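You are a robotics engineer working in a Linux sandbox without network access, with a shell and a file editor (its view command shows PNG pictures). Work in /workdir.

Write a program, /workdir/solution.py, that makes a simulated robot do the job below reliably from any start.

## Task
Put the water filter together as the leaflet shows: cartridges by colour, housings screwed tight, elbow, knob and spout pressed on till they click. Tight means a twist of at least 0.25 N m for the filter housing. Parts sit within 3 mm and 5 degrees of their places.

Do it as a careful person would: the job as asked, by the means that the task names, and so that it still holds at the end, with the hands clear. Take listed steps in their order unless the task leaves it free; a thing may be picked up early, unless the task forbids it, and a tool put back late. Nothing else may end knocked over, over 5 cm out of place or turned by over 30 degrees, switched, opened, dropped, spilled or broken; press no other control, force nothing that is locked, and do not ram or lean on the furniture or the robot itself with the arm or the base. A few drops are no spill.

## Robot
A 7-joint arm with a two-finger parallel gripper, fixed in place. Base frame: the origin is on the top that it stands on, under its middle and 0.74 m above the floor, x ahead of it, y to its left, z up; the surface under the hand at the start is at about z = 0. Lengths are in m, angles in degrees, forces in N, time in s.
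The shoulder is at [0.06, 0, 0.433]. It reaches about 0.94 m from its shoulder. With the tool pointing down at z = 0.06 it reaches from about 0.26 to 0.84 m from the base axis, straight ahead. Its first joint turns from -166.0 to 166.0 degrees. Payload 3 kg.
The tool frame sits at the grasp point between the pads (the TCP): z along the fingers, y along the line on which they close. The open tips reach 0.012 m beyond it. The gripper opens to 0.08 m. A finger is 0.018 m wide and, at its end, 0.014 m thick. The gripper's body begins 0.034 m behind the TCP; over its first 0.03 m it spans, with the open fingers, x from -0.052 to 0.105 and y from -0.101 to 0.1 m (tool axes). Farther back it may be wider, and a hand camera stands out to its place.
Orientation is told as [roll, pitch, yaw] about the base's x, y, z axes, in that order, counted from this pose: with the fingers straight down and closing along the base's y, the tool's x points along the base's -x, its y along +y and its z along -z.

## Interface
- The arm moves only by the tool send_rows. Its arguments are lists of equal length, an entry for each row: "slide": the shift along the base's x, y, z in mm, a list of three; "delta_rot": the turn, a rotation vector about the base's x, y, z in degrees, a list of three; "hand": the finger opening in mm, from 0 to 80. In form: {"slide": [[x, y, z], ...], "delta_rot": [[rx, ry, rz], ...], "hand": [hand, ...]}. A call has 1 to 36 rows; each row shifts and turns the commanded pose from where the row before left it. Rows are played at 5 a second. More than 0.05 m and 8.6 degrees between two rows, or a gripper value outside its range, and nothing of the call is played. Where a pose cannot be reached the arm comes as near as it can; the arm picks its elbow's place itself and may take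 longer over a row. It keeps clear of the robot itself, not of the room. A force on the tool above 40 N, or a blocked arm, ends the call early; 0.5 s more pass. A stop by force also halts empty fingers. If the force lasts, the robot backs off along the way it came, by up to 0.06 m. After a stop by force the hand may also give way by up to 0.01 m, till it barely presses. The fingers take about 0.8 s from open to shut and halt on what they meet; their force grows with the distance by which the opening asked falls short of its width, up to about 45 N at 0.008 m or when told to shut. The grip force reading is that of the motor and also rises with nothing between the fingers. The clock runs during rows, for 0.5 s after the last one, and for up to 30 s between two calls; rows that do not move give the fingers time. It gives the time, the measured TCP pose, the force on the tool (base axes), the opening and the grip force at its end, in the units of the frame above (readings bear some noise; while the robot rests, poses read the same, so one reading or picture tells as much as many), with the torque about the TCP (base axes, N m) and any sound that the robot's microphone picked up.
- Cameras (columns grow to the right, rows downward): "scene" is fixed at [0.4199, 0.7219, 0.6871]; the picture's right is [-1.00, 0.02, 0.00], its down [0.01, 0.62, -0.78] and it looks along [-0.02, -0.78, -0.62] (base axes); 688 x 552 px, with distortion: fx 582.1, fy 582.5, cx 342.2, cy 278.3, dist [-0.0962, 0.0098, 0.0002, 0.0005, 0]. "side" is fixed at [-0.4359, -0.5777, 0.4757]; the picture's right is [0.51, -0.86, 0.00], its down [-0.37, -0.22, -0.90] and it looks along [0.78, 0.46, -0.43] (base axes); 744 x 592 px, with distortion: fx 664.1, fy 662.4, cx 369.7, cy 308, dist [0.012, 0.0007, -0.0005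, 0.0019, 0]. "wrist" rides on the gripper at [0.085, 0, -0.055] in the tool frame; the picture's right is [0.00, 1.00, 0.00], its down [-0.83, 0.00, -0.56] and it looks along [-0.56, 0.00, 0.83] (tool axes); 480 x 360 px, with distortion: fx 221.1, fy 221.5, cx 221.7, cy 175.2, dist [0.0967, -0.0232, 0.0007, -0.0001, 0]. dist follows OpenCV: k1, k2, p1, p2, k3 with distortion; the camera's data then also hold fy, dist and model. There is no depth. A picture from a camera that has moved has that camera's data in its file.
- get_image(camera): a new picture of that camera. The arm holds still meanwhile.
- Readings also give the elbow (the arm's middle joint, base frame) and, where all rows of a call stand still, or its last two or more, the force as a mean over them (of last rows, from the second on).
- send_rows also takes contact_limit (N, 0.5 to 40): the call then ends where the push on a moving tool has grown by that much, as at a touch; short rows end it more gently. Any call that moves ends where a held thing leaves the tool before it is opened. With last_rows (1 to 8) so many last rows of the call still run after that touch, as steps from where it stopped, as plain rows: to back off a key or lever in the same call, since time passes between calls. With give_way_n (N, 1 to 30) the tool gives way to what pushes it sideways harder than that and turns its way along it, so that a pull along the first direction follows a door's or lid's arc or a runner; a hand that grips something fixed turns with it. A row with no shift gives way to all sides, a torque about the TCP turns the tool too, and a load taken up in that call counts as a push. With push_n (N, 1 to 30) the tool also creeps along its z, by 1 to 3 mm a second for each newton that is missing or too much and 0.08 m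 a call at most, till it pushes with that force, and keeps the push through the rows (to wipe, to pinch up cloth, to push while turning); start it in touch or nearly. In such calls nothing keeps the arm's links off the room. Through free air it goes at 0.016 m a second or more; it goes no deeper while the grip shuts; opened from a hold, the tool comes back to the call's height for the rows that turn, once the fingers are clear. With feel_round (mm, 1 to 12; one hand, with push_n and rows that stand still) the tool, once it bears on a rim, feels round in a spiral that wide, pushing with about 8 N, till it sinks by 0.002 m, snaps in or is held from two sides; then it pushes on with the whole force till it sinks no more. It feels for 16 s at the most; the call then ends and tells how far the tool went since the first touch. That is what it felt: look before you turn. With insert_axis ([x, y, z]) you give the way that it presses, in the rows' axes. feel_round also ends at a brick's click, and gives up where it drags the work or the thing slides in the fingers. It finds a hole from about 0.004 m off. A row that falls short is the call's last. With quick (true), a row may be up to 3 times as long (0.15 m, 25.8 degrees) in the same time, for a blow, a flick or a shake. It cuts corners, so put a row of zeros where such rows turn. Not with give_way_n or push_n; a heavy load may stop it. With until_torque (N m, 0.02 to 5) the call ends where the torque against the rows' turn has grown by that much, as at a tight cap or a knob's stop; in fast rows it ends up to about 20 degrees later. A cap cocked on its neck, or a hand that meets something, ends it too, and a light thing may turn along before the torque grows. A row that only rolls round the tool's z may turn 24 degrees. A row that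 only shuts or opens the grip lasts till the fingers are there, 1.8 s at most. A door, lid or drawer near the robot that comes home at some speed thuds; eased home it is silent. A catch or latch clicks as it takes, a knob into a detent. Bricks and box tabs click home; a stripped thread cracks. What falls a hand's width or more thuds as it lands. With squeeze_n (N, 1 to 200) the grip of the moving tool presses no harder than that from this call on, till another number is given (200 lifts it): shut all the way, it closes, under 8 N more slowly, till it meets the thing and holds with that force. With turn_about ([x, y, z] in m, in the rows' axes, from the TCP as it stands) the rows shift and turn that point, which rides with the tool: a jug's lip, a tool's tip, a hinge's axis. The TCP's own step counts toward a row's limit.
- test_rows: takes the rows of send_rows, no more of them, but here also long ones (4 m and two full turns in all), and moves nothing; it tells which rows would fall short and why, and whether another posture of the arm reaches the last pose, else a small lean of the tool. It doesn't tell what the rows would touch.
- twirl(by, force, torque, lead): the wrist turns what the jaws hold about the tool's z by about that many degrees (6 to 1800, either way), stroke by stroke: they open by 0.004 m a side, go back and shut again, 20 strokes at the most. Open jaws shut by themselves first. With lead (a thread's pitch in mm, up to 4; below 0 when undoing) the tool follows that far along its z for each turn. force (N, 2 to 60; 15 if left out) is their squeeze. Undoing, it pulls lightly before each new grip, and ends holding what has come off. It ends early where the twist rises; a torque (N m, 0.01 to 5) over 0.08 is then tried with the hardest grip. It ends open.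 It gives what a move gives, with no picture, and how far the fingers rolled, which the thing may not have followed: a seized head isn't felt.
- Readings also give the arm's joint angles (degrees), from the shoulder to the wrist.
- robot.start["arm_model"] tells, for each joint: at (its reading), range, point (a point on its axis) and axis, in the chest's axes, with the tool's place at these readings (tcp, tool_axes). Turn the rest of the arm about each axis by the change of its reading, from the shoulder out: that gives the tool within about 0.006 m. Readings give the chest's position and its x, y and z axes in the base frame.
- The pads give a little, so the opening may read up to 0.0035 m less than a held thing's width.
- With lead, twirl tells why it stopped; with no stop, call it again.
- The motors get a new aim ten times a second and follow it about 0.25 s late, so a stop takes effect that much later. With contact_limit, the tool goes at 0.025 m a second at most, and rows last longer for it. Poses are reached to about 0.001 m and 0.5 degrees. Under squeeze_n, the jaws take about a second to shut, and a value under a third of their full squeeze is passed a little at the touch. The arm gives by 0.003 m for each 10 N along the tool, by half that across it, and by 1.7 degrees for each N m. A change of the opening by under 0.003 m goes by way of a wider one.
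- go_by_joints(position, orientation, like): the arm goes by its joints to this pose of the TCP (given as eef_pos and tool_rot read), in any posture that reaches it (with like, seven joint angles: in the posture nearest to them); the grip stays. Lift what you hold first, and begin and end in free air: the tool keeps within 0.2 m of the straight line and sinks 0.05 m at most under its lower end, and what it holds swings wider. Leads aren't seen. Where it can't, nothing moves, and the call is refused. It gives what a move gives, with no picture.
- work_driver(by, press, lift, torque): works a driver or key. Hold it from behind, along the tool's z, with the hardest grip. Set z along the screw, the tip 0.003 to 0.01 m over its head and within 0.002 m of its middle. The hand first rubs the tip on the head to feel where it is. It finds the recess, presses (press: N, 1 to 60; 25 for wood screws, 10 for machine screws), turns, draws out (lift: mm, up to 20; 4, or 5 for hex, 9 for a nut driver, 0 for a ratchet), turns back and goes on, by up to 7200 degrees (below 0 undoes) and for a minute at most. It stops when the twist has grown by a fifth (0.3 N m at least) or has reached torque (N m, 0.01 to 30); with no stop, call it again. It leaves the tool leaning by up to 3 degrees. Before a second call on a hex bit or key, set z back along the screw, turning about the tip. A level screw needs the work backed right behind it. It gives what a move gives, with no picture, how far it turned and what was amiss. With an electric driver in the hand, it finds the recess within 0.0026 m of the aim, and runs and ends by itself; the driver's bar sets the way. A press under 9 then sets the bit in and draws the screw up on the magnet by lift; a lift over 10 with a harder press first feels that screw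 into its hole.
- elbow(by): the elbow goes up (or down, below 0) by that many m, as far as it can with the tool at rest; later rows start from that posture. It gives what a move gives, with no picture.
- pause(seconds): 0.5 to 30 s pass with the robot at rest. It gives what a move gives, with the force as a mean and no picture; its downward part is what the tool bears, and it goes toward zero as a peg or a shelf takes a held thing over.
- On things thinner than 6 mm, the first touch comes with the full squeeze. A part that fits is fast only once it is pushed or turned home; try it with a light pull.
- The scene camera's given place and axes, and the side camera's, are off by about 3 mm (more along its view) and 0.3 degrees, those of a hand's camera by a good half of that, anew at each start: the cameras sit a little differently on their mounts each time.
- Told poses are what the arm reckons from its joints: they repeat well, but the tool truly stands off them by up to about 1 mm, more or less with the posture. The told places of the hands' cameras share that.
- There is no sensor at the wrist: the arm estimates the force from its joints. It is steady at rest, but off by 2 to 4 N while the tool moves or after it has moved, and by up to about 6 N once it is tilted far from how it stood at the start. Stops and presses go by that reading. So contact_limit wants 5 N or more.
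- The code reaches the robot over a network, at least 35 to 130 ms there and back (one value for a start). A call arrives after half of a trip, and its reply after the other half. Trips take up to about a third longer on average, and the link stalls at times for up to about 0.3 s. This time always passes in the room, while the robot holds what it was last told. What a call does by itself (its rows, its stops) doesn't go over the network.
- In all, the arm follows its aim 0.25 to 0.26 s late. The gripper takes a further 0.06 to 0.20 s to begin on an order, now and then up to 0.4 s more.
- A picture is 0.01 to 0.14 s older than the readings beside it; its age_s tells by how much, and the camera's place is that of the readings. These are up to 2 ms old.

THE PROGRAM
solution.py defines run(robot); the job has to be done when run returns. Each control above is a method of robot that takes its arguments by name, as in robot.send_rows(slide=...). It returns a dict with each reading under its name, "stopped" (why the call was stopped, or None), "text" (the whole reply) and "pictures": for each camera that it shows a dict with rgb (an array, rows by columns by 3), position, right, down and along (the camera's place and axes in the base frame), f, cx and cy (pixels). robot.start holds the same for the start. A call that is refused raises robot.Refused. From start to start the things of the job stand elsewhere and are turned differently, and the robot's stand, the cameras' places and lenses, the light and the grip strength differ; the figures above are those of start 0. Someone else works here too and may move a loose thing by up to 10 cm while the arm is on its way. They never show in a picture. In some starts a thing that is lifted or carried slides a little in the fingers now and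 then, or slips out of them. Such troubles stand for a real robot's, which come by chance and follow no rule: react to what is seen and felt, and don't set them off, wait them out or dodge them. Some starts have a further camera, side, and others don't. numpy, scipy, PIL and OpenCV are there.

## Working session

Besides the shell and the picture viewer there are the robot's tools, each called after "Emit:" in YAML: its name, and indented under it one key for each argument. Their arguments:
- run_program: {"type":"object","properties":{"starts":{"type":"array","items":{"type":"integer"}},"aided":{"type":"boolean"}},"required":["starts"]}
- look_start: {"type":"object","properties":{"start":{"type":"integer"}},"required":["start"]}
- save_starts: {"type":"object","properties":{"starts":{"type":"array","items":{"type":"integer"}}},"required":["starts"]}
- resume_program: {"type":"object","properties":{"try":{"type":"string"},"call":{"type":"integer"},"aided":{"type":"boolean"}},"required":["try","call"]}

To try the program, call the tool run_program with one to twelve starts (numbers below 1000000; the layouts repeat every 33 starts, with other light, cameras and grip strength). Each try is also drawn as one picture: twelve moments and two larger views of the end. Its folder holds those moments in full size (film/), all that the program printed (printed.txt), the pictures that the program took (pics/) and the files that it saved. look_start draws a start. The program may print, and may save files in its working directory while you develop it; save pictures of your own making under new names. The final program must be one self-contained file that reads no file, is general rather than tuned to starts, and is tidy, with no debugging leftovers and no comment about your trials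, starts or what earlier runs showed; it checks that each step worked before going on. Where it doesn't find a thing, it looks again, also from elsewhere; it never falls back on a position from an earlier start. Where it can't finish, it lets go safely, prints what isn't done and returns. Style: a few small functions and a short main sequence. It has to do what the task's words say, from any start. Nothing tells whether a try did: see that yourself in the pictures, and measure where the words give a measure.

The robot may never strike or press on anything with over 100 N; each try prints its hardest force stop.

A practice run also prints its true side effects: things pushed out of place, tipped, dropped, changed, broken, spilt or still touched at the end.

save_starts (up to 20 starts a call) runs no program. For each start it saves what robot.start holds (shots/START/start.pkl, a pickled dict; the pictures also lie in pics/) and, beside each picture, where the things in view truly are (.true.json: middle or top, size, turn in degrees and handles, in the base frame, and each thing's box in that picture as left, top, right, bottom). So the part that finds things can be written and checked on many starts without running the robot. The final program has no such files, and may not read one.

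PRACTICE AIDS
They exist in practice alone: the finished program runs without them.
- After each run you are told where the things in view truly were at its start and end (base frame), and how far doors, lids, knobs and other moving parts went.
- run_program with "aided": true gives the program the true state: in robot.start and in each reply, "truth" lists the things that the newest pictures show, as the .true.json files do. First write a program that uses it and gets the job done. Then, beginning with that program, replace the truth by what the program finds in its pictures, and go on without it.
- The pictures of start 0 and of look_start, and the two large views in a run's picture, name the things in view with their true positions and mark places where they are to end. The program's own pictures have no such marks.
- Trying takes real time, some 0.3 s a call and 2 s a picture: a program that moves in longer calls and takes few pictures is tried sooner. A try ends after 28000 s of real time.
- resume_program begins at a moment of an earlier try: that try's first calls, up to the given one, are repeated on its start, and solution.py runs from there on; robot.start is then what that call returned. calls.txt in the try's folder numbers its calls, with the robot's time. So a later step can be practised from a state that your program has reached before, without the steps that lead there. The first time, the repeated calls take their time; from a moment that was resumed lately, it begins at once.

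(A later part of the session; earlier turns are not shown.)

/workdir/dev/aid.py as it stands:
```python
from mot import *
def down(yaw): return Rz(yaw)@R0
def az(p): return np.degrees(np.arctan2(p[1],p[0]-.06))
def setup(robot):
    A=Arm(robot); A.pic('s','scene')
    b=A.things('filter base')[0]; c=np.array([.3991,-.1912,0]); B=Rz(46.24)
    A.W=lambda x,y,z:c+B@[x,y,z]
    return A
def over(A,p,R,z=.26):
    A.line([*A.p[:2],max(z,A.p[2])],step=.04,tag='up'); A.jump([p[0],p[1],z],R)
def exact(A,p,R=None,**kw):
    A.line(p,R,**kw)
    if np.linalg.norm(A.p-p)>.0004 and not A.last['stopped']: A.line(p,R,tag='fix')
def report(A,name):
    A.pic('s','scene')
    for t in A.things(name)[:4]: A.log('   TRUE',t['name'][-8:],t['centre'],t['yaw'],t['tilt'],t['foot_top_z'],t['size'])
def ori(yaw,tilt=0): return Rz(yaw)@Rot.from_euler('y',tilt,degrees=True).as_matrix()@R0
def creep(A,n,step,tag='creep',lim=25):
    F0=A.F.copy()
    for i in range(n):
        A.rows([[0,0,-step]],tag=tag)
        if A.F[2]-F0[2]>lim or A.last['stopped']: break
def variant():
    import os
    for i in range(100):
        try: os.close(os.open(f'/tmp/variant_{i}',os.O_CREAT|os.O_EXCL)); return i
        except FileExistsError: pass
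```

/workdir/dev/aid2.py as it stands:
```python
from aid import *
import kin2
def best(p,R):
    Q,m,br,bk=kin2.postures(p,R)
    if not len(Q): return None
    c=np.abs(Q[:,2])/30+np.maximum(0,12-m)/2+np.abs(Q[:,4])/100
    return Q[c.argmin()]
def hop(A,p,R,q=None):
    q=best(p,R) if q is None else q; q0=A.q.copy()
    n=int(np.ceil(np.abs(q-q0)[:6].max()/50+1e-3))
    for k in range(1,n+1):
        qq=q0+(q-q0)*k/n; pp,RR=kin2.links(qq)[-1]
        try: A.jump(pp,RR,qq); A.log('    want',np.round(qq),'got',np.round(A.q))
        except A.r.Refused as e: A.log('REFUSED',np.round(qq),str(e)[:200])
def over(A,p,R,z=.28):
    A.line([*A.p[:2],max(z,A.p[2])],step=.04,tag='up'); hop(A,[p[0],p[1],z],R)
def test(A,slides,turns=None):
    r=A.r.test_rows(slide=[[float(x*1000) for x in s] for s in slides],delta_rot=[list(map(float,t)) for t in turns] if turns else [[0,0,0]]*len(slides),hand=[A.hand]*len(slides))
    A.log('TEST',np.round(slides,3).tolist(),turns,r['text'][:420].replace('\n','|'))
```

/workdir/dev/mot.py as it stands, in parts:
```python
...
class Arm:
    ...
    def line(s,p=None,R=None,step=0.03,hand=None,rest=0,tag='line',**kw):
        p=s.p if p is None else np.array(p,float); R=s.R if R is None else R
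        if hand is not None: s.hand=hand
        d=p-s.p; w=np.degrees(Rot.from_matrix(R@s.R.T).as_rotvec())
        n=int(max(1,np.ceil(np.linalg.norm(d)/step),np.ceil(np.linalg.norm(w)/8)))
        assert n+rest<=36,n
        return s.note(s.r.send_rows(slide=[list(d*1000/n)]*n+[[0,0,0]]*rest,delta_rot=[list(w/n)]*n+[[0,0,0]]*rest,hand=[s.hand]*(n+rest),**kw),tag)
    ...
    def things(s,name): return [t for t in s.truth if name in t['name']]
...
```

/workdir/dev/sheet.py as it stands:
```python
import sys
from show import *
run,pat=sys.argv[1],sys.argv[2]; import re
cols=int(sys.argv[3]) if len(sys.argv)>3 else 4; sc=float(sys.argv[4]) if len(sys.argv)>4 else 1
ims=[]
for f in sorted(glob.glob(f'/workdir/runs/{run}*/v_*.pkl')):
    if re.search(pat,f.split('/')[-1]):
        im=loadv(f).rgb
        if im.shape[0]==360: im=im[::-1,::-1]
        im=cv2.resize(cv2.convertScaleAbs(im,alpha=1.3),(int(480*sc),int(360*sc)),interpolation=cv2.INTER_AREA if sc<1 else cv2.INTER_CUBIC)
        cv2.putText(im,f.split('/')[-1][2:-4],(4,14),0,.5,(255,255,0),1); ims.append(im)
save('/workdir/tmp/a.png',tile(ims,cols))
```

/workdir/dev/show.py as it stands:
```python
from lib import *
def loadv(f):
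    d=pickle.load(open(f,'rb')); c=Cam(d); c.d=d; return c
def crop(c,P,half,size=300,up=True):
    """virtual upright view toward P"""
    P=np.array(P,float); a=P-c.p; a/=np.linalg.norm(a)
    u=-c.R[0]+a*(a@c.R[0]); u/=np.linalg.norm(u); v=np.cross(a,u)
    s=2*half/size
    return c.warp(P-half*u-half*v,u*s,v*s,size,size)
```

Emit:
run_program:
  starts: [1,34,67,100,133]
  aided: true

```text
start 1: the program ran to its end; ended at 43 s after 36 calls; force stops 0; side effects: none; picture: runs/013_start1/film.png
truly, at the start (base frame, m): filter base middle [0.4, -0.191, 0.032], turned 46.0 degrees; housing seal middle [0.037, -0.222, 0.018], turned -138.0 degrees; white sediment cartridge middle [0.608, -0.033, 0.048], turned 156.0 degrees; cartridge stopper middle [0.247, -0.393, 0.012], turned -5.0 degrees; housing seal middle [0.097, -0.289, 0.018], turned -138.0 degrees; black carbon cartridge middle [0.633, 0.058, 0.048], turned -162.0 degrees; cartridge stopper middle [0.246, -0.573, 0.012], turned 1.0 degrees; housing seal middle [0.156, -0.357, 0.018], turned -138.0 degrees; orange ceramic cartridge middle [0.376, 0.097, 0.048], turned -55.0 degrees; cartridge stopper middle [0.017, -0.558, 0.012], turned -143.0 degrees; inlet screen middle [0.27, -0.12, 0.014], turned -92.0 degrees; filter housing middle [0.429, 0.255, 0.065], turned -166.0 degrees; filter housing middle [0.528, 0.112, 0.065], turned -107.0 degrees; filter housing middle [0.711, 0.015, 0.065], turned 128.0 degrees; inlet elbow middle [-0.044, -0.472, 0.018], turned 50.0 degrees; swan neck spout middle [0.099, -0.428, 0.102], turned 131.0 degrees
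truly, at the end (base frame, m): filter base middle [0.331, -0.114, 0.032], turned 81.0 degrees; housing seal middle [0.037, -0.222, 0.018], turned -138.0 degrees; white sediment cartridge middle [0.608, -0.033, 0.048], turned 156.0 degrees; cartridge stopper middle [0.247, -0.393, 0.012], turned -5.0 degrees; housing seal middle [0.097, -0.289, 0.018], turned -138.0 degrees; black carbon cartridge middle [0.633, 0.058, 0.048], turned -162.0 degrees; cartridge stopper middle [0.246, -0.573, 0.012], turned 1.0 degrees; housing seal middle [0.156, -0.357, 0.018], turned -138.0 degrees; orange ceramic cartridge middle [0.376, 0.097, 0.048], turned -55.0 degrees; cartridge stopper middle [0.017, -0.558, 0.012], turned -143.0 degrees; inlet screen middle [0.312, -0.245, 0.042], turned -87.0 degrees; filter housing middle [0.429, 0.255, 0.065], turned -166.0 degrees; filter housing middle [0.528, 0.112, 0.065], turned -107.0 degrees; filter housing middle [0.711, 0.015, 0.065], turned 128.0 degrees; inlet elbow middle [-0.044, -0.472, 0.018], turned 50.0 degrees; swan neck spout middle [0.099, -0.428, 0.102], turned 131.0 degrees

start 34: the program ran to its end; ended at 110 s after 50 calls; force stops 0; side effects: none; picture: runs/013_start34/film.png
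truly, at the start (base frame, m): filter base middle [0.4, -0.191, 0.032], turned 46.0 degrees; housing seal middle [0.037, -0.222, 0.018], turned -138.0 degrees; white sediment cartridge middle [0.608, -0.033, 0.048], turned 156.0 degrees; cartridge stopper middle [0.247, -0.393, 0.012], turned -5.0 degrees; housing seal middle [0.097, -0.289, 0.018], turned -138.0 degrees; black carbon cartridge middle [0.633, 0.058, 0.048], turned -162.0 degrees; cartridge stopper middle [0.246, -0.573, 0.012], turned 1.0 degrees; housing seal middle [0.156, -0.357, 0.018], turned -138.0 degrees; orange ceramic cartridge middle [0.376, 0.097, 0.048], turned -55.0 degrees; cartridge stopper middle [0.017, -0.558, 0.012], turned -143.0 degrees; inlet screen middle [0.27, -0.12, 0.014], turned -92.0 degrees; filter housing middle [0.429, 0.255, 0.065], turned -166.0 degrees; filter housing middle [0.528, 0.112, 0.065], turned -107.0 degrees; filter housing middle [0.711, 0.015, 0.065], turned 128.0 degrees; inlet elbow middle [-0.044, -0.472, 0.018], turned 50.0 degrees; swan neck spout middle [0.099, -0.428, 0.102], turned 131.0 degrees
truly, at the end (base frame, m): filter base middle [0.398, -0.188, 0.032], turned 45.0 degrees; housing seal middle [0.037, -0.222, 0.018], turned -138.0 degrees; white sediment cartridge middle [0.608, -0.033, 0.048], turned 156.0 degrees; cartridge stopper middle [0.247, -0.393, 0.012], turned -5.0 degrees; housing seal middle [0.097, -0.289, 0.018], turned -138.0 degrees; black carbon cartridge middle [0.633, 0.058, 0.048], turned -162.0 degrees; cartridge stopper middle [0.246, -0.573, 0.012], turned 1.0 degrees; housing seal middle [0.156, -0.357, 0.018], turned -138.0 degrees; orange ceramic cartridge middle [0.376, 0.097, 0.048], turned -55.0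 degrees; cartridge stopper middle [0.017, -0.558, 0.012], turned -143.0 degrees; inlet screen middle [0.27, -0.12, 0.014], turned -92.0 degrees; filter housing middle [0.429, 0.255, 0.065], turned -166.0 degrees; filter housing middle [0.388, -0.178, 0.101], turned -72.0 degrees; filter housing middle [0.711, 0.015, 0.065], turned 128.0 degrees; inlet elbow middle [-0.044, -0.472, 0.018], turned 50.0 degrees; swan neck spout middle [0.099, -0.428, 0.102], turned 131.0 degrees

start 67: the program ran to its end; ended at 49 s after 35 calls; force stops 0; side effects: none; picture: runs/013_start67/film.png
truly, at the start (base frame, m): filter base middle [0.4, -0.191, 0.032], turned 46.0 degrees; housing seal middle [0.037, -0.222, 0.018], turned -138.0 degrees; white sediment cartridge middle [0.608, -0.033, 0.048], turned 156.0 degrees; cartridge stopper middle [0.247, -0.393, 0.012], turned -5.0 degrees; housing seal middle [0.097, -0.289, 0.018], turned -138.0 degrees; black carbon cartridge middle [0.633, 0.058, 0.048], turned -162.0 degrees; cartridge stopper middle [0.246, -0.573, 0.012], turned 1.0 degrees; housing seal middle [0.156, -0.357, 0.018], turned -138.0 degrees; orange ceramic cartridge middle [0.376, 0.097, 0.048], turned -55.0 degrees; cartridge stopper middle [0.017, -0.558, 0.012], turned -143.0 degrees; inlet screen middle [0.27, -0.12, 0.014], turned -92.0 degrees; filter housing middle [0.429, 0.255, 0.065], turned -166.0 degrees; filter housing middle [0.528, 0.112, 0.065], turned -107.0 degrees; filter housing middle [0.711, 0.015, 0.065], turned 128.0 degrees; inlet elbow middle [-0.044, -0.472, 0.018], turned 50.0 degrees; swan neck spout middle [0.099, -0.428, 0.102], turned 131.0 degrees
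truly, at the end (base frame, m): filter base middle [0.348, -0.142, 0.032], turned 46.0 degrees; housing seal middle [0.037, -0.222, 0.018], turned -138.0 degrees; white sediment cartridge middle [0.608, -0.033, 0.048], turned 156.0 degrees; cartridge stopper middle [0.247, -0.393, 0.012], turned -5.0 degrees; housing seal middle [0.097, -0.289, 0.018], turned -138.0 degrees; black carbon cartridge middle [0.633, 0.058, 0.048], turned -162.0 degrees; cartridge stopper middle [0.246, -0.573, 0.012], turned 1.0 degrees; housing seal middle [0.156, -0.357, 0.018], turned -138.0 degrees; orange ceramic cartridge middle [0.376, 0.097, 0.048], turned -55.0 degrees; cartridge stopper middle [0.017, -0.558, 0.012], turned -143.0 degrees; inlet screen middle [0.236, -0.242, 0.052], turned -103.0 degrees; filter housing middle [0.429, 0.255, 0.065], turned -166.0 degrees; filter housing middle [0.528, 0.112, 0.065], turned -107.0 degrees; filter housing middle [0.711, 0.015, 0.065], turned 128.0 degrees; inlet elbow middle [-0.044, -0.472, 0.018], turned 50.0 degrees; swan neck spout middle [0.099, -0.428, 0.102], turned 131.0 degrees

start 100: the program ran to its end; ended at 101 s after 86 calls; force stops 0; side effects: none; picture: runs/013_start100/film.png
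truly, at the start (base frame, m): filter base middle [0.4, -0.191, 0.032], turned 46.0 degrees; housing seal middle [0.037, -0.222, 0.018], turned -138.0 degrees; white sediment cartridge middle [0.608, -0.033, 0.048], turned 156.0 degrees; cartridge stopper middle [0.247, -0.393, 0.012], turned -5.0 degrees; housing seal middle [0.097, -0.289, 0.018], turned -138.0 degrees; black carbon cartridge middle [0.633, 0.058, 0.048], turned -162.0 degrees; cartridge stopper middle [0.246, -0.573, 0.012], turned 1.0 degrees; housing seal middle [0.156, -0.357, 0.018], turned -138.0 degrees; orange ceramic cartridge middle [0.376, 0.097, 0.048], turned -55.0 degrees; cartridge stopper middle [0.017, -0.558, 0.012], turned -143.0 degrees; inlet screen middle [0.27, -0.12, 0.014], turned -92.0 degrees; filter housing middle [0.429, 0.255, 0.065], turned -166.0 degrees; filter housing middle [0.528, 0.112, 0.065], turned -107.0 degrees; filter housing middle [0.711, 0.016, 0.065], turned 128.0 degrees; inlet elbow middle [-0.044, -0.472, 0.018], turned 50.0 degrees; swan neck spout middle [0.099, -0.428, 0.102], turned 131.0 degrees
truly, at the end (base frame, m): filter base middle [0.4, -0.191, 0.032], turned 46.0 degrees; housing seal middle [0.037, -0.222, 0.018], turned -138.0 degrees; white sediment cartridge middle [0.608, -0.033, 0.048], turned 156.0 degrees; cartridge stopper middle [0.247, -0.393, 0.012], turned -5.0 degrees; housing seal middle [0.097, -0.289, 0.018], turned -138.0 degrees; black carbon cartridge middle [0.633, 0.058, 0.048], turned -162.0 degrees; cartridge stopper middle [0.246, -0.573, 0.012], turned 1.0 degrees; housing seal middle [0.156, -0.357, 0.018], turned -138.0 degrees; orange ceramic cartridge middle [0.376, 0.097, 0.048], turned -55.0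 degrees; cartridge stopper middle [0.017, -0.558, 0.012], turned -143.0 degrees; inlet screen middle [0.287, -0.291, 0.052], turned -104.0 degrees; filter housing middle [0.429, 0.255, 0.065], turned -166.0 degrees; filter housing middle [0.528, 0.112, 0.065], turned -107.0 degrees; filter housing middle [0.711, 0.016, 0.065], turned 128.0 degrees; inlet elbow middle [0.281, -0.285, 0.064], turned 47.0 degrees; swan neck spout middle [0.099, -0.428, 0.102], turned 131.0 degrees

start 133: the program ran to its end; ended at 153 s after 26 calls; force stops 0; side effects: none; picture: runs/013_start133/film.png
truly, at the start (base frame, m): filter base middle [0.4, -0.191, 0.032], turned 46.0 degrees; housing seal middle [0.037, -0.222, 0.018], turned -138.0 degrees; white sediment cartridge middle [0.608, -0.033, 0.048], turned 156.0 degrees; cartridge stopper middle [0.247, -0.393, 0.012], turned -5.0 degrees; housing seal middle [0.097, -0.289, 0.018], turned -138.0 degrees; black carbon cartridge middle [0.633, 0.058, 0.048], turned -162.0 degrees; cartridge stopper middle [0.246, -0.573, 0.012], turned 1.0 degrees; housing seal middle [0.156, -0.357, 0.018], turned -138.0 degrees; orange ceramic cartridge middle [0.376, 0.097, 0.048], turned -55.0 degrees; cartridge stopper middle [0.017, -0.558, 0.012], turned -143.0 degrees; inlet screen middle [0.27, -0.12, 0.014], turned -92.0 degrees; filter housing middle [0.429, 0.255, 0.065], turned -166.0 degrees; filter housing middle [0.528, 0.112, 0.065], turned -107.0 degrees; filter housing middle [0.711, 0.015, 0.065], turned 128.0 degrees; inlet elbow middle [-0.044, -0.472, 0.018], turned 50.0 degrees; swan neck spout middle [0.099, -0.428, 0.102], turned 131.0 degrees
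truly, at the end (base frame, m): filter base middle [0.399, -0.189, 0.032], turned 43.0 degrees; housing seal middle [0.037, -0.222, 0.018], turned -138.0 degrees; white sediment cartridge middle [0.608, -0.033, 0.048], turned 156.0 degrees; cartridge stopper middle [0.247, -0.393, 0.012], turned -5.0 degrees; housing seal middle [0.097, -0.289, 0.018], turned -138.0 degrees; black carbon cartridge middle [0.633, 0.058, 0.048], turned -162.0 degrees; cartridge stopper middle [0.246, -0.573, 0.012], turned 1.0 degrees; housing seal middle [0.156, -0.357, 0.018], turned -138.0 degrees; orange ceramic cartridge middle [0.376, 0.097, 0.048], turned -55.0 degrees; cartridge stopper middle [0.017, -0.558, 0.012], turned -143.0 degrees; inlet screen middle [0.27, -0.12, 0.014], turned -92.0 degrees; filter housing middle [0.429, 0.255, 0.065], turned -166.0 degrees; filter housing middle [0.389, -0.179, 0.101], turned -74.0 degrees; filter housing middle [0.711, 0.015, 0.065], turned 128.0 degrees; inlet elbow middle [-0.044, -0.472, 0.018], turned 50.0 degrees; swan neck spout middle [0.099, -0.428, 0.102], turned 131.0 degrees
```

```bash
cd /workdir; for s in 1 34 67 100 133; do echo == $s; grep -E 'variant|INS|grip|REFUSED|TRUE|stopped|reach|short|lift|down|twirl|stroke|  T |^\[|pull|Error' runs/013_start$s/log.txt | sed -e 's/would fall short: row 2 (row 2: //; s/ r [-0-9. ]* F/ F/; s/stopped in row/SR/; s/the commanded pose.*//' | cut -c1-170; done
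```

```text
== 1
variant 2
grip 9.6 p 269.0 -121.0 34.2 F 0.5 -0.5 0.1 Tz -0.07 w 11.8 14.7
INS 20.9 p 289.4 -291.7 87.9 F -0.7 -0.8 1.2 Tz 0.15 w 11.8 15.7 SR 11: F changed by as much as was asked; 
   TRUE t screen [0.308, -0.29, 0.042] -114.0 72 [0.023, 0.06] [0.022, 0.022, 0.028]
grip 31.1 p 388.9 -181.6 47.0 F 0.5 0.3 -3.2 Tz -0.02 w 45.9 26.4
lift 33.5 p 387.8 -180.9 65.1 F -0.6 -0.6 -18.7 Tz 0.03 w 45.7 27.1
   TRUE ter base [0.399, -0.19, 0.05] 46.0 0 [0.018, 0.082] [0.35, 0.116, 0.064]
   TRUE ter base [0.331, -0.114, 0.051] 80.0 0 [0.018, 0.083] [0.35, 0.116, 0.064]
down 40.5 p 317.3 -112.7 47.4 F 0.0 0.0 -16.5 Tz 0.07 w 45.7 26.8
grip 41.7 p 317.4 -112.8 47.4 F 0.6 0.1 0.1 Tz -0.07 w 69.8 0.1
   TRUE ter base [0.331, -0.114, 0.032] 81.0 0 [0.0, 0.064] [0.35, 0.116, 0.064]
== 34
variant 3
grip 7.1 p 527.4 111.7 109.7 F -1.4 -0.6 -0.7 Tz 0.04 w 52.0 20.9
INS housing 17.9 p 389.6 -181.8 153.4 F -1.2 0.4 1.0 Tz 0.09 w 51.8 21.3 SR 23: F changed by as much as was asked; 
grip 19.6 p 390.8 -181.1 153.5 F -0.9 -0.9 0.9 Tz 0.05 w 61.8 0.1
grip 22.6 p 389.5 -182.2 154.6 F 3.2 -0.9 0.1 Tz -0.12 w 51.8 21.1
stroke 25.6 p 390.6 -180.7 153.3 F 6.4 4.3 -0.5 Tz -0.01 w 51.8 21.4
   T [0.08, -0.19, -0.01] 77.9
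grip 27.5 p 390.7 -180.7 153.2 F -1.1 0.5 0.0 Tz 0.07 w 59.8 0.2
   TRUE ing seal [0.037, -0.222, 0.018] -138.0 0 [0.016, 0.021] [0.057, 0.057, 0.004]
   TRUE ing seal [0.097, -0.289, 0.018] -138.0 0 [0.016, 0.021] [0.057, 0.057, 0.004]
   TRUE ing seal [0.156, -0.357, 0.018] -138.0 0 [0.016, 0.021] [0.057, 0.057, 0.004]
   TRUE  housing [0.429, 0.255, 0.065] -166.0 0 [0.0, 0.129] [0.058, 0.058, 0.129]
grip 31.3 p 388.8 -182.6 153.4 F -0.6 -2.5 0.4 Tz -0.12 w 51.6 20.7
stroke 34.3 p 390.5 -180.4 152.3 F 2.2 5.5 -0.6 Tz -0.12 w 51.6 21.4
   T [-0.07, -0.33, -0.12] 78.5
grip 35.9 p 390.6 -180.3 152.3 F -0.9 0.0 -0.7 Tz -0.07 w 59.6 0.1
grip 39.7 p 389.2 -181.9 151.7 F 2.0 -1.8 -1.1 Tz 0.1 w 51.6 21.9
stroke 42.7 p 389.6 -181.5 150.5 F 3.1 1.3 0.8 Tz -0.03 w 51.6 20.8
   T [0.06, -0.07, -0.03] 77.4
grip 44.3 p 389.7 -181.5 150.5 F -1.5 0.1 0.3 Tz -0.1 w 59.6 0.0
grip 48.2 p 388.9 -182.3 150.9 F 0.4 0.0 0.6 Tz -0.01 w 51.6 20.6
stroke 51.2 p 389.8 -180.8 149.5 F 2.3 2.1 0.5 Tz -0.1 w 51.6 21.4
   T [0.19, -0.17, -0.1] 78.2
grip 52.2 p 388.5 -181.8 149.7 F -0.4 -0.3 -0.2 Tz 0.14 w 59.6 0.0
grip 55.8 p 389.0 -182.0 149.8 F 3.1 -0.7 1.2 Tz -0.06 w 51.6 21.0
stroke 58.8 p 389.7 -181.2 148.5 F 5.3 2.5 0.0 Tz -0.03 w 51.6 21.2
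   T [0.06, 0.16, -0.03] 77.6
grip 60.4 p 389.7 -181.2 148.4 F 1.0 1.0 0.2 Tz -0.05 w 59.6 0.1
grip 64.1 p 388.9 -182.0 148.7 F 3.0 -0.8 -0.7 Tz -0.09 w 51.6 20.8
stroke 67.3 p 389.8 -181.0 147.4 F 1.4 0.6 1.7 Tz -0.34 w 51.8 20.7 SR 12: the torque grew by the amount asked; 
   T [0.05, -0.01, -0.34] 76.3
grip 68.3 p 389.8 -181.0 147.3 F -0.4 0.1 1.2 Tz -0.06 w 59.8 0.2
   TRUE ing seal [0.037, -0.222, 0.018] -138.0 0 [0.016, 0.021] [0.057, 0.057, 0.004]
   TRUE ing seal [0.097, -0.289, 0.018] -138.0 0 [0.016, 0.021] [0.057, 0.057, 0.004]
   TRUE ing seal [0.156, -0.357, 0.018] -138.0 0 [0.016, 0.021] [0.057, 0.057, 0.004]
   TRUE  housing [0.429, 0.255, 0.065] -166.0 0 [0.0, 0.129] [0.058, 0.058, 0.129]
twirl 0.5 83.6 p 390.8 -180.9 147.3 F 0.6 0.1 0.5 Tz -0.09 w 66.6 0.2 fingers rolled: 16.0 strokes: 2 stopped: the twist at the wrist rose to the torque asked for
[(-68.0, [0.037, 0.166])]
twirl 0.7 89.8 p 390.3 -181.2 147.7 F -0.8 0.2 -0.1 Tz -0.05 w 65.8 0.0 fingers rolled: 30.0 strokes: 1
[(-71.0, [0.037, 0.166])]
twirl 1 96.5 p 391.8 -182.6 148.0 F -0.3 0.0 -0.4 Tz 0.05 w 65.8 0.0 fingers rolled: 30.0 strokes: 1
[(-71.0, [0.037, 0.166])]
twirl 1.5 102.2 p 391.3 -184.9 148.5 F 0.3 0.5 -0.5 Tz 0.1 w 66.0 0.1 fingers rolled: 30.0 strokes: 1
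[(-71.0, [0.037, 0.166])]
twirl 2.5 108.0 p 389.5 -186.1 149.3 F -0.6 0.4 0.8 Tz 0.1 w 65.4 0.1 fingers rolled: 30.0 strokes: 1
[(-72.0, [0.037, 0.166])]
== 67
variant 1
grip 11.0 p 268.6 -120.0 34.5 F -0.4 -0.6 0.7 Tz -0.02 w 12.1 14.2
INS 26.4 p 287.9 -291.3 72.3 F 0.2 -0.7 0.9 Tz -0.01 w 11.9 18.7 SR 27: F changed by as much as was asked; 
   TRUE t screen [0.288, -0.291, 0.052] -103.0 0 [0.038, 0.066] [0.022, 0.022, 0.028]
grip 37.5 p 389.5 -181.4 47.4 F -3.3 1.1 13.6 Tz 0.01 w 45.8 38.1
lift 40.0 p 389.2 -181.5 65.5 F -1.3 -0.3 -17.2 Tz -0.08 w 45.8 37.8
   TRUE ter base [0.399, -0.19, 0.05] 46.0 0 [0.018, 0.083] [0.35, 0.116, 0.064]
   TRUE ter base [0.348, -0.142, 0.05] 46.0 0 [0.017, 0.082] [0.35, 0.116, 0.064]
down 46.1 p 338.4 -132.9 47.3 F 0.1 -1.7 -16.7 Tz -0.02 w 45.8 37.9
grip 47.3 p 338.6 -133.5 47.1 F -0.8 0.4 0.2 Tz -0.03 w 69.8 0.1
   TRUE ter base [0.348, -0.142, 0.032] 46.0 0 [0.0, 0.064] [0.35, 0.116, 0.064]
== 100
variant 0
0.27 0 joint 2, 4 at its end (1 is at the shoulder); short by 0.112 m and 0.0 degrees; no clear posture reaches the last pose from here)
0.27 90 joint 2, 4 at its end (1 is at the shoulder); short by 0.112 m and 0.0 degrees; no clear posture reaches the last pose from here; it does with the tool turned by 
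0.27 135 joint 2, 4 at its end (1 is at the shoulder); short by 0.112 m and 0.0 degrees; no clear posture reaches the last pose from here; it does with the tool turned by
0.27 180 the arm would meet the robot's body; short by 0.13 m and 0.0 degrees; no clear posture reaches the last pose from here)
0.27 -90 joint 2, 4 at its end (1 is at the shoulder); short by 0.112 m and 0.0 degrees; no clear posture reaches the last pose from here; it does with the tool turned by
0.15 0 joint 4 at its end (1 is at the shoulder); short by 0.085 m and 0.0 degrees; no clear posture reaches the last pose from here; it does with the tool turned by [0.0
0.15 90 joint 4 at its end (1 is at the shoulder); short by 0.085 m and 0.0 degrees; no clear posture reaches the last pose from here)
0.15 135 joint 4 at its end (1 is at the shoulder); short by 0.085 m and 0.0 degrees; no clear posture reaches the last pose from here; it does with the tool turned by [0
0.15 180 the arm would meet the robot's body; short by 0.109 m and 0.0 degrees; no clear posture reaches the last pose from here; it does with the tool turned by [-11.0, 
0.15 -90 joint 4 at its end (1 is at the shoulder); short by 0.085 m and 0.0 degrees; no clear posture reaches the last pose from here)
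grip 52.7 p 269.0 -120.1 34.1 F -0.7 1.3 0.5 Tz 0.08 w 12.0 18.9
INS 67.2 p 285.9 -291.9 72.0 F 0.5 0.9 1.3 Tz 0.14 w 11.9 18.8 SR 26: F changed by as much as was asked; 
   TRUE t screen [0.287, -0.291, 0.052] -104.0 0 [0.038, 0.066] [0.022, 0.022, 0.028]
grip 80.2 p -44.1 -471.9 30.6 F -1.2 1.2 0.2 Tz 0.14 w 49.3 36.0
INS elbow 95.1 p 280.7 -285.2 76.0 F -1.0 1.8 0.8 Tz 0.03 w 49.3 35.3 SR 32: F changed by as much as was asked; 
pull 96.8 p 280.5 -285.2 79.6 F -0.5 2.4 0.1 Tz -0.1 w 49.3 35.9
   TRUE t screen [0.287, -0.291, 0.052] -104.0 0 [0.038, 0.066] [0.022, 0.022, 0.028]
   TRUE et elbow [0.281, -0.285, 0.064] 47.0 0 [0.046, 0.082] [0.032, 0.05, 0.036]
== 133
variant 4
grip 7.3 p 527.9 111.5 109.9 F -0.4 1.0 0.4 Tz 0.05 w 51.8 33.1
INS housing 18.7 p 389.6 -181.4 153.4 F -2.6 0.4 -1.8 Tz -0.01 w 51.8 33.0 SR 23: F changed by as much as was asked; 
grip 20.2 p 390.9 -181.7 153.9 F 0.5 0.8 0.6 Tz -0.08 w 61.7 0.0
twirl 94.4 p 389.2 -181.3 147.0 F 0.7 0.2 -0.2 Tz 0.05 w 66.3 0.1 fingers rolled: 1072.0 strokes: 8 stopped: the twist at the wrist rose to the torque asked for
twirl 0.5 106.3 p 389.2 -180.9 146.9 F 0.1 0.4 1.0 Tz -0.07 w 65.7 0.0 fingers rolled: 1.0 strokes: 2 stopped: the twist at the wrist rose to the torque asked for
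[(-71.0, [0.037, 0.166])]
twirl 0.7 119.3 p 389.4 -181.1 147.4 F 0.2 0.9 0.7 Tz -0.15 w 66.0 0.1 fingers rolled: 16.0 strokes: 2 stopped: the twist at the wrist rose to the torque asked for
[(-71.0, [0.037, 0.166])]
twirl 1 133.3 p 386.5 -181.9 147.9 F 0.7 0.3 1.0 Tz 0.04 w 65.7 0.0 fingers rolled: 30.0 strokes: 2
[(-73.0, [0.037, 0.166])]
twirl 1.5 138.9 p 386.1 -181.3 148.1 F 0.7 0.6 -0.6 Tz -0.17 w 66.7 0.0 fingers rolled: 30.0 strokes: 1
[(-73.0, [0.037, 0.166])]
twirl 2.5 151.0 p 384.9 -184.1 148.8 F 1.1 0.5 0.2 Tz -0.04 w 65.7 0.1 fingers rolled: 30.0 strokes: 1
[(-74.0, [0.037, 0.166])]
```

```bash
cd /workdir/dev; cat m1.py; python3 sheet.py 013_start100 'base|screen|held|pre|post' 4 .9
```

```text
from meas import *
fs=sorted(glob.glob('/workdir/runs/004_start1/v_*base*.pkl'));V=[loadv(f) for f in fs]
def mk(X):
    c=np.array([X['x'],X['y'],0]);B=Rz(np.degrees(X['yaw'])); return lambda x,y,z:c+B@[x,y,z]
def m0(X):
    W=mk(dict(x=.4,y=-.191,yaw=np.radians(46)))
    return [(W(X['ox'],X['oy'],X['zt']),.006,'all',0),(W(X['kx'],X['ky'],X['zt']),.006,'all',1)]
e,X=fit(V,m0,dict(ox=.055,oy=-.0355,kx=-.0305,ky=-.0355,zt=.03),reaches=(8,6,4,3,2),freecam=False)
def model(X):
    W=mk(X);zt=X['zt'];M=[(W(X['ox'],X['oy'],zt),X['rd'],'all',0),(W(X['ox']-X['pitch'],X['oy'],zt),X['rd'],'all',1)]
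    for k in(-1,0,1):
        M+=[(W(k*X['pitch'],.014,X['zb']),X['rb'],'far',1),(W(k*X['pitch'],.014,zt),X['rb0'],'near',1),(W(k*X['pitch'],.014,X['zn']),X['rn'],'all',0)]
    M+=[(W(X['ix'],X['iy'],X['zi']),X['ri'],'far',1),(W(X['ix'],X['iy'],X['zi']),X['rih'],'all',1),(W(X['ix'],X['iy'],zt),X['ri'],'near',1)]
    M+=[(W(X['sx'],X['sy'],X['zs']),X['rs'],'all',0),(W(X['sx'],X['sy'],X['zs']),X['rsh'],'all',0)]
    M+=[(W(X['vx'],X['vy'],X['zd']),X['rv'],'far',1),(W(X['vx'],X['vy'],X['zv']),X['rvs'],'far',0)]
    return M
x0=dict(x=.4,y=-.191,yaw=np.radians(46),zt=X['zt'],ox=X['ox'],oy=X['oy'],rd=.006,pitch=.086,zb=.046,rb=.023,rb0=.023,zn=.064,rn=.0065,ix=-.148,iy=.014,zi=.058,ri=.011,rih=.0065,sx=.148,sy=.022,zs=.052,rs=.0115,rsh=.007,vx=.148,vy=-.03,zd=.033,rv=.013,zv=.052,rvs=.004)
e,X=fit(V,model,x0,reaches=(6,5,4,3,3,2,2,1.5,1.5))
pickle.dump((e,X),open('m1.pkl','wb'))
W=mk(X);M=model(X)
save('/workdir/tmp/a.png',tile([overlay(V[k],e,M,W(x,y,.045),h,350) for k,x,y,h in ((0,-.148,.015,.025),(2,-.148,.015,.025),(9,0,.015,.035),(4,0,.015,.035),(16,.148,.02,.025),(13,.148,.02,.025),(16,.148,-.03,.02),(18,.148,-.03,.02))],4))
```

View /workdir/tmp/a.png

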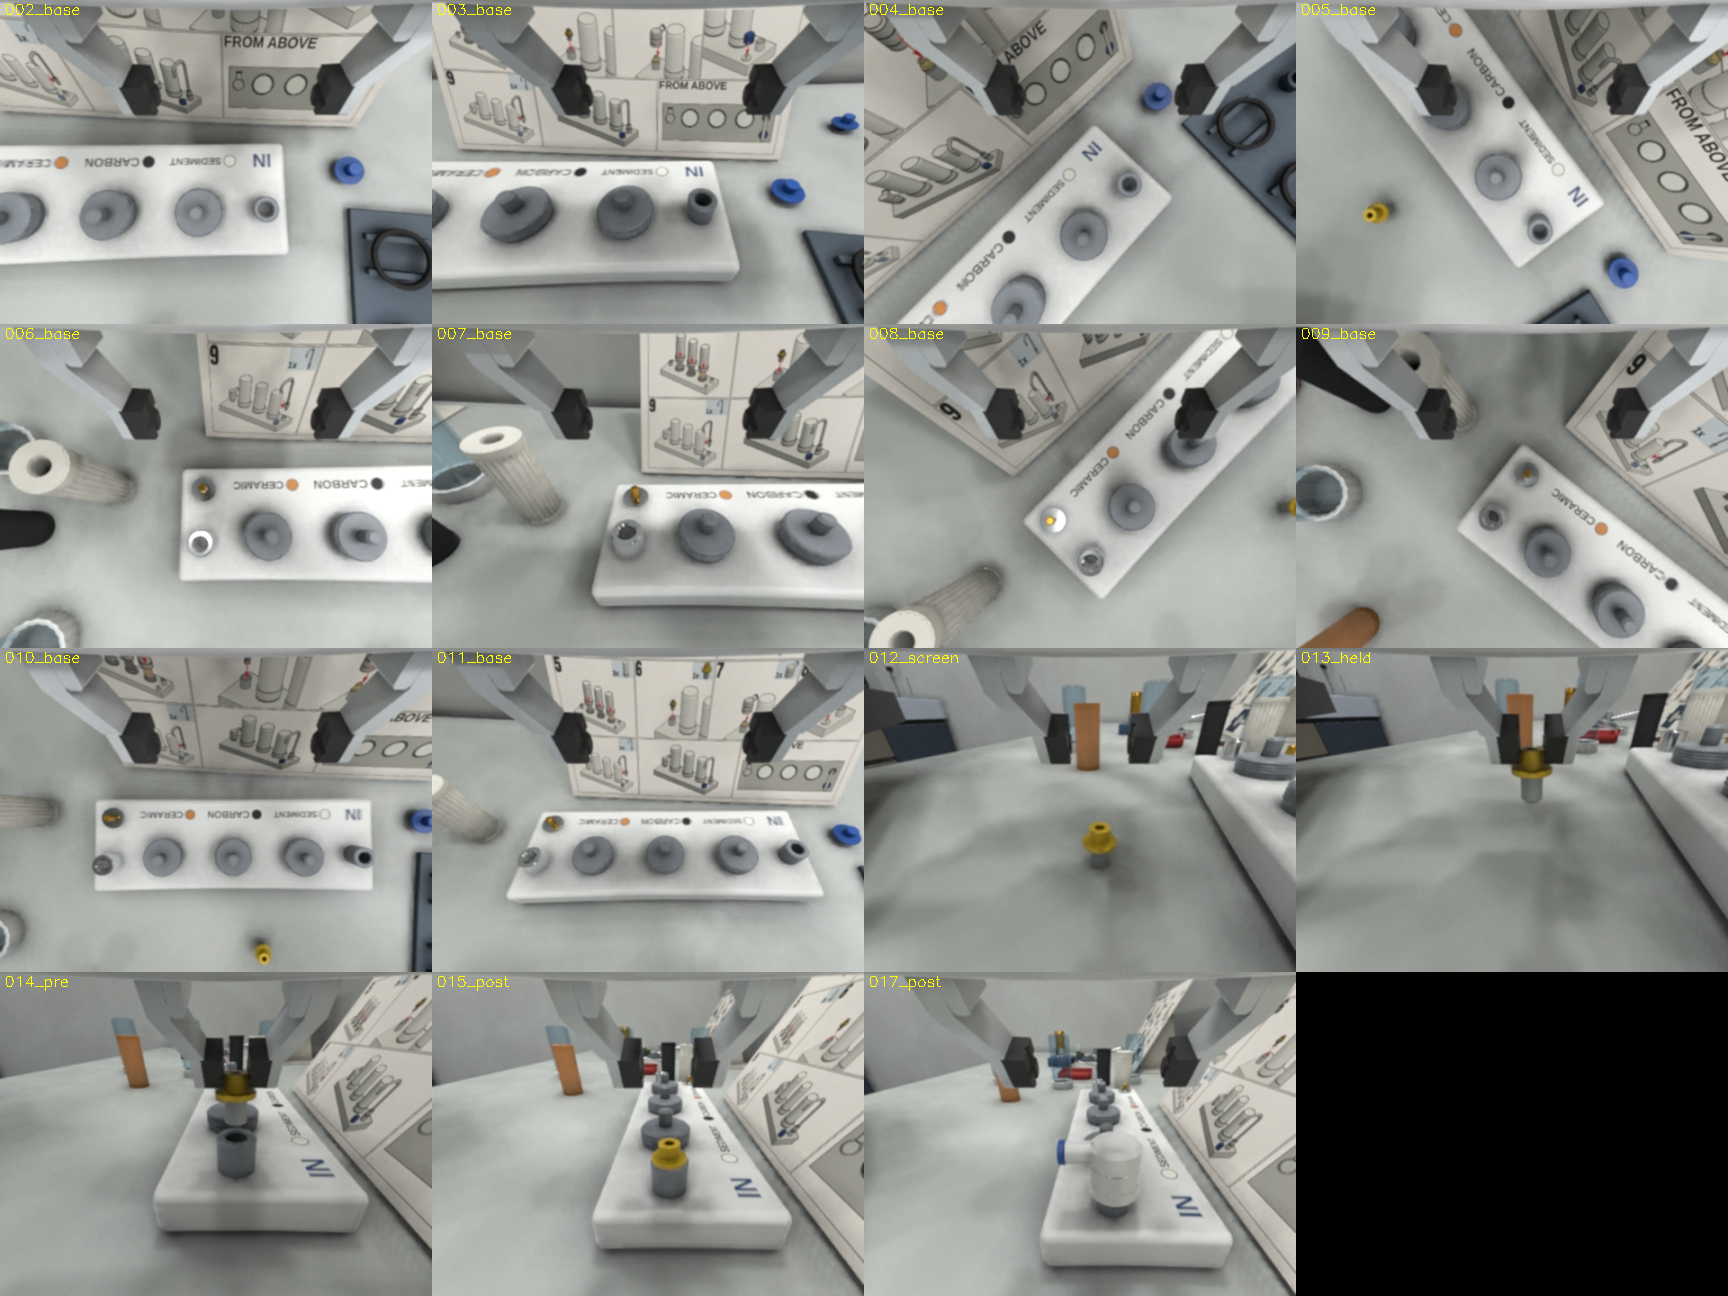

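```bash
cd /workdir; cat > solution.py <<'E'
import sys,time,traceback; sys.path.insert(0,'/workdir/dev')
from aid2 import *
Z=np.array([0,0,1.])
def run(robot):
    A=Arm(robot)
    try:
        A.line([*A.p[:2],.40])
        azs=np.arange(-105,106,30.)
        if az(A.p)>0: azs=azs[::-1]
        for a in azs:
            hop(A,np.array([.06,0,.36])+Rz(a)@[.38,0,0],ori(a,20)); A.pic('survey')
        for name in('elbow','screen'):
            t=np.array(A.things(name)[0]['centre']); a=az(t); r=np.hypot(t[0]-.06,t[1])
            if t[1]>-.13 and t[0]>.25: continue
            for da in(-12,12):
                p=np.array([.06,0,.225])+Rz(a+da)@[np.clip(r+.02,.3,.45),0,0]
                hop(A,p,ori(a+da,25 if r>.25 else 42)); A.pic(name)
    except Exception: A.log(traceback.format_exc()); print('crash')
E
```

```text
(no output)
```

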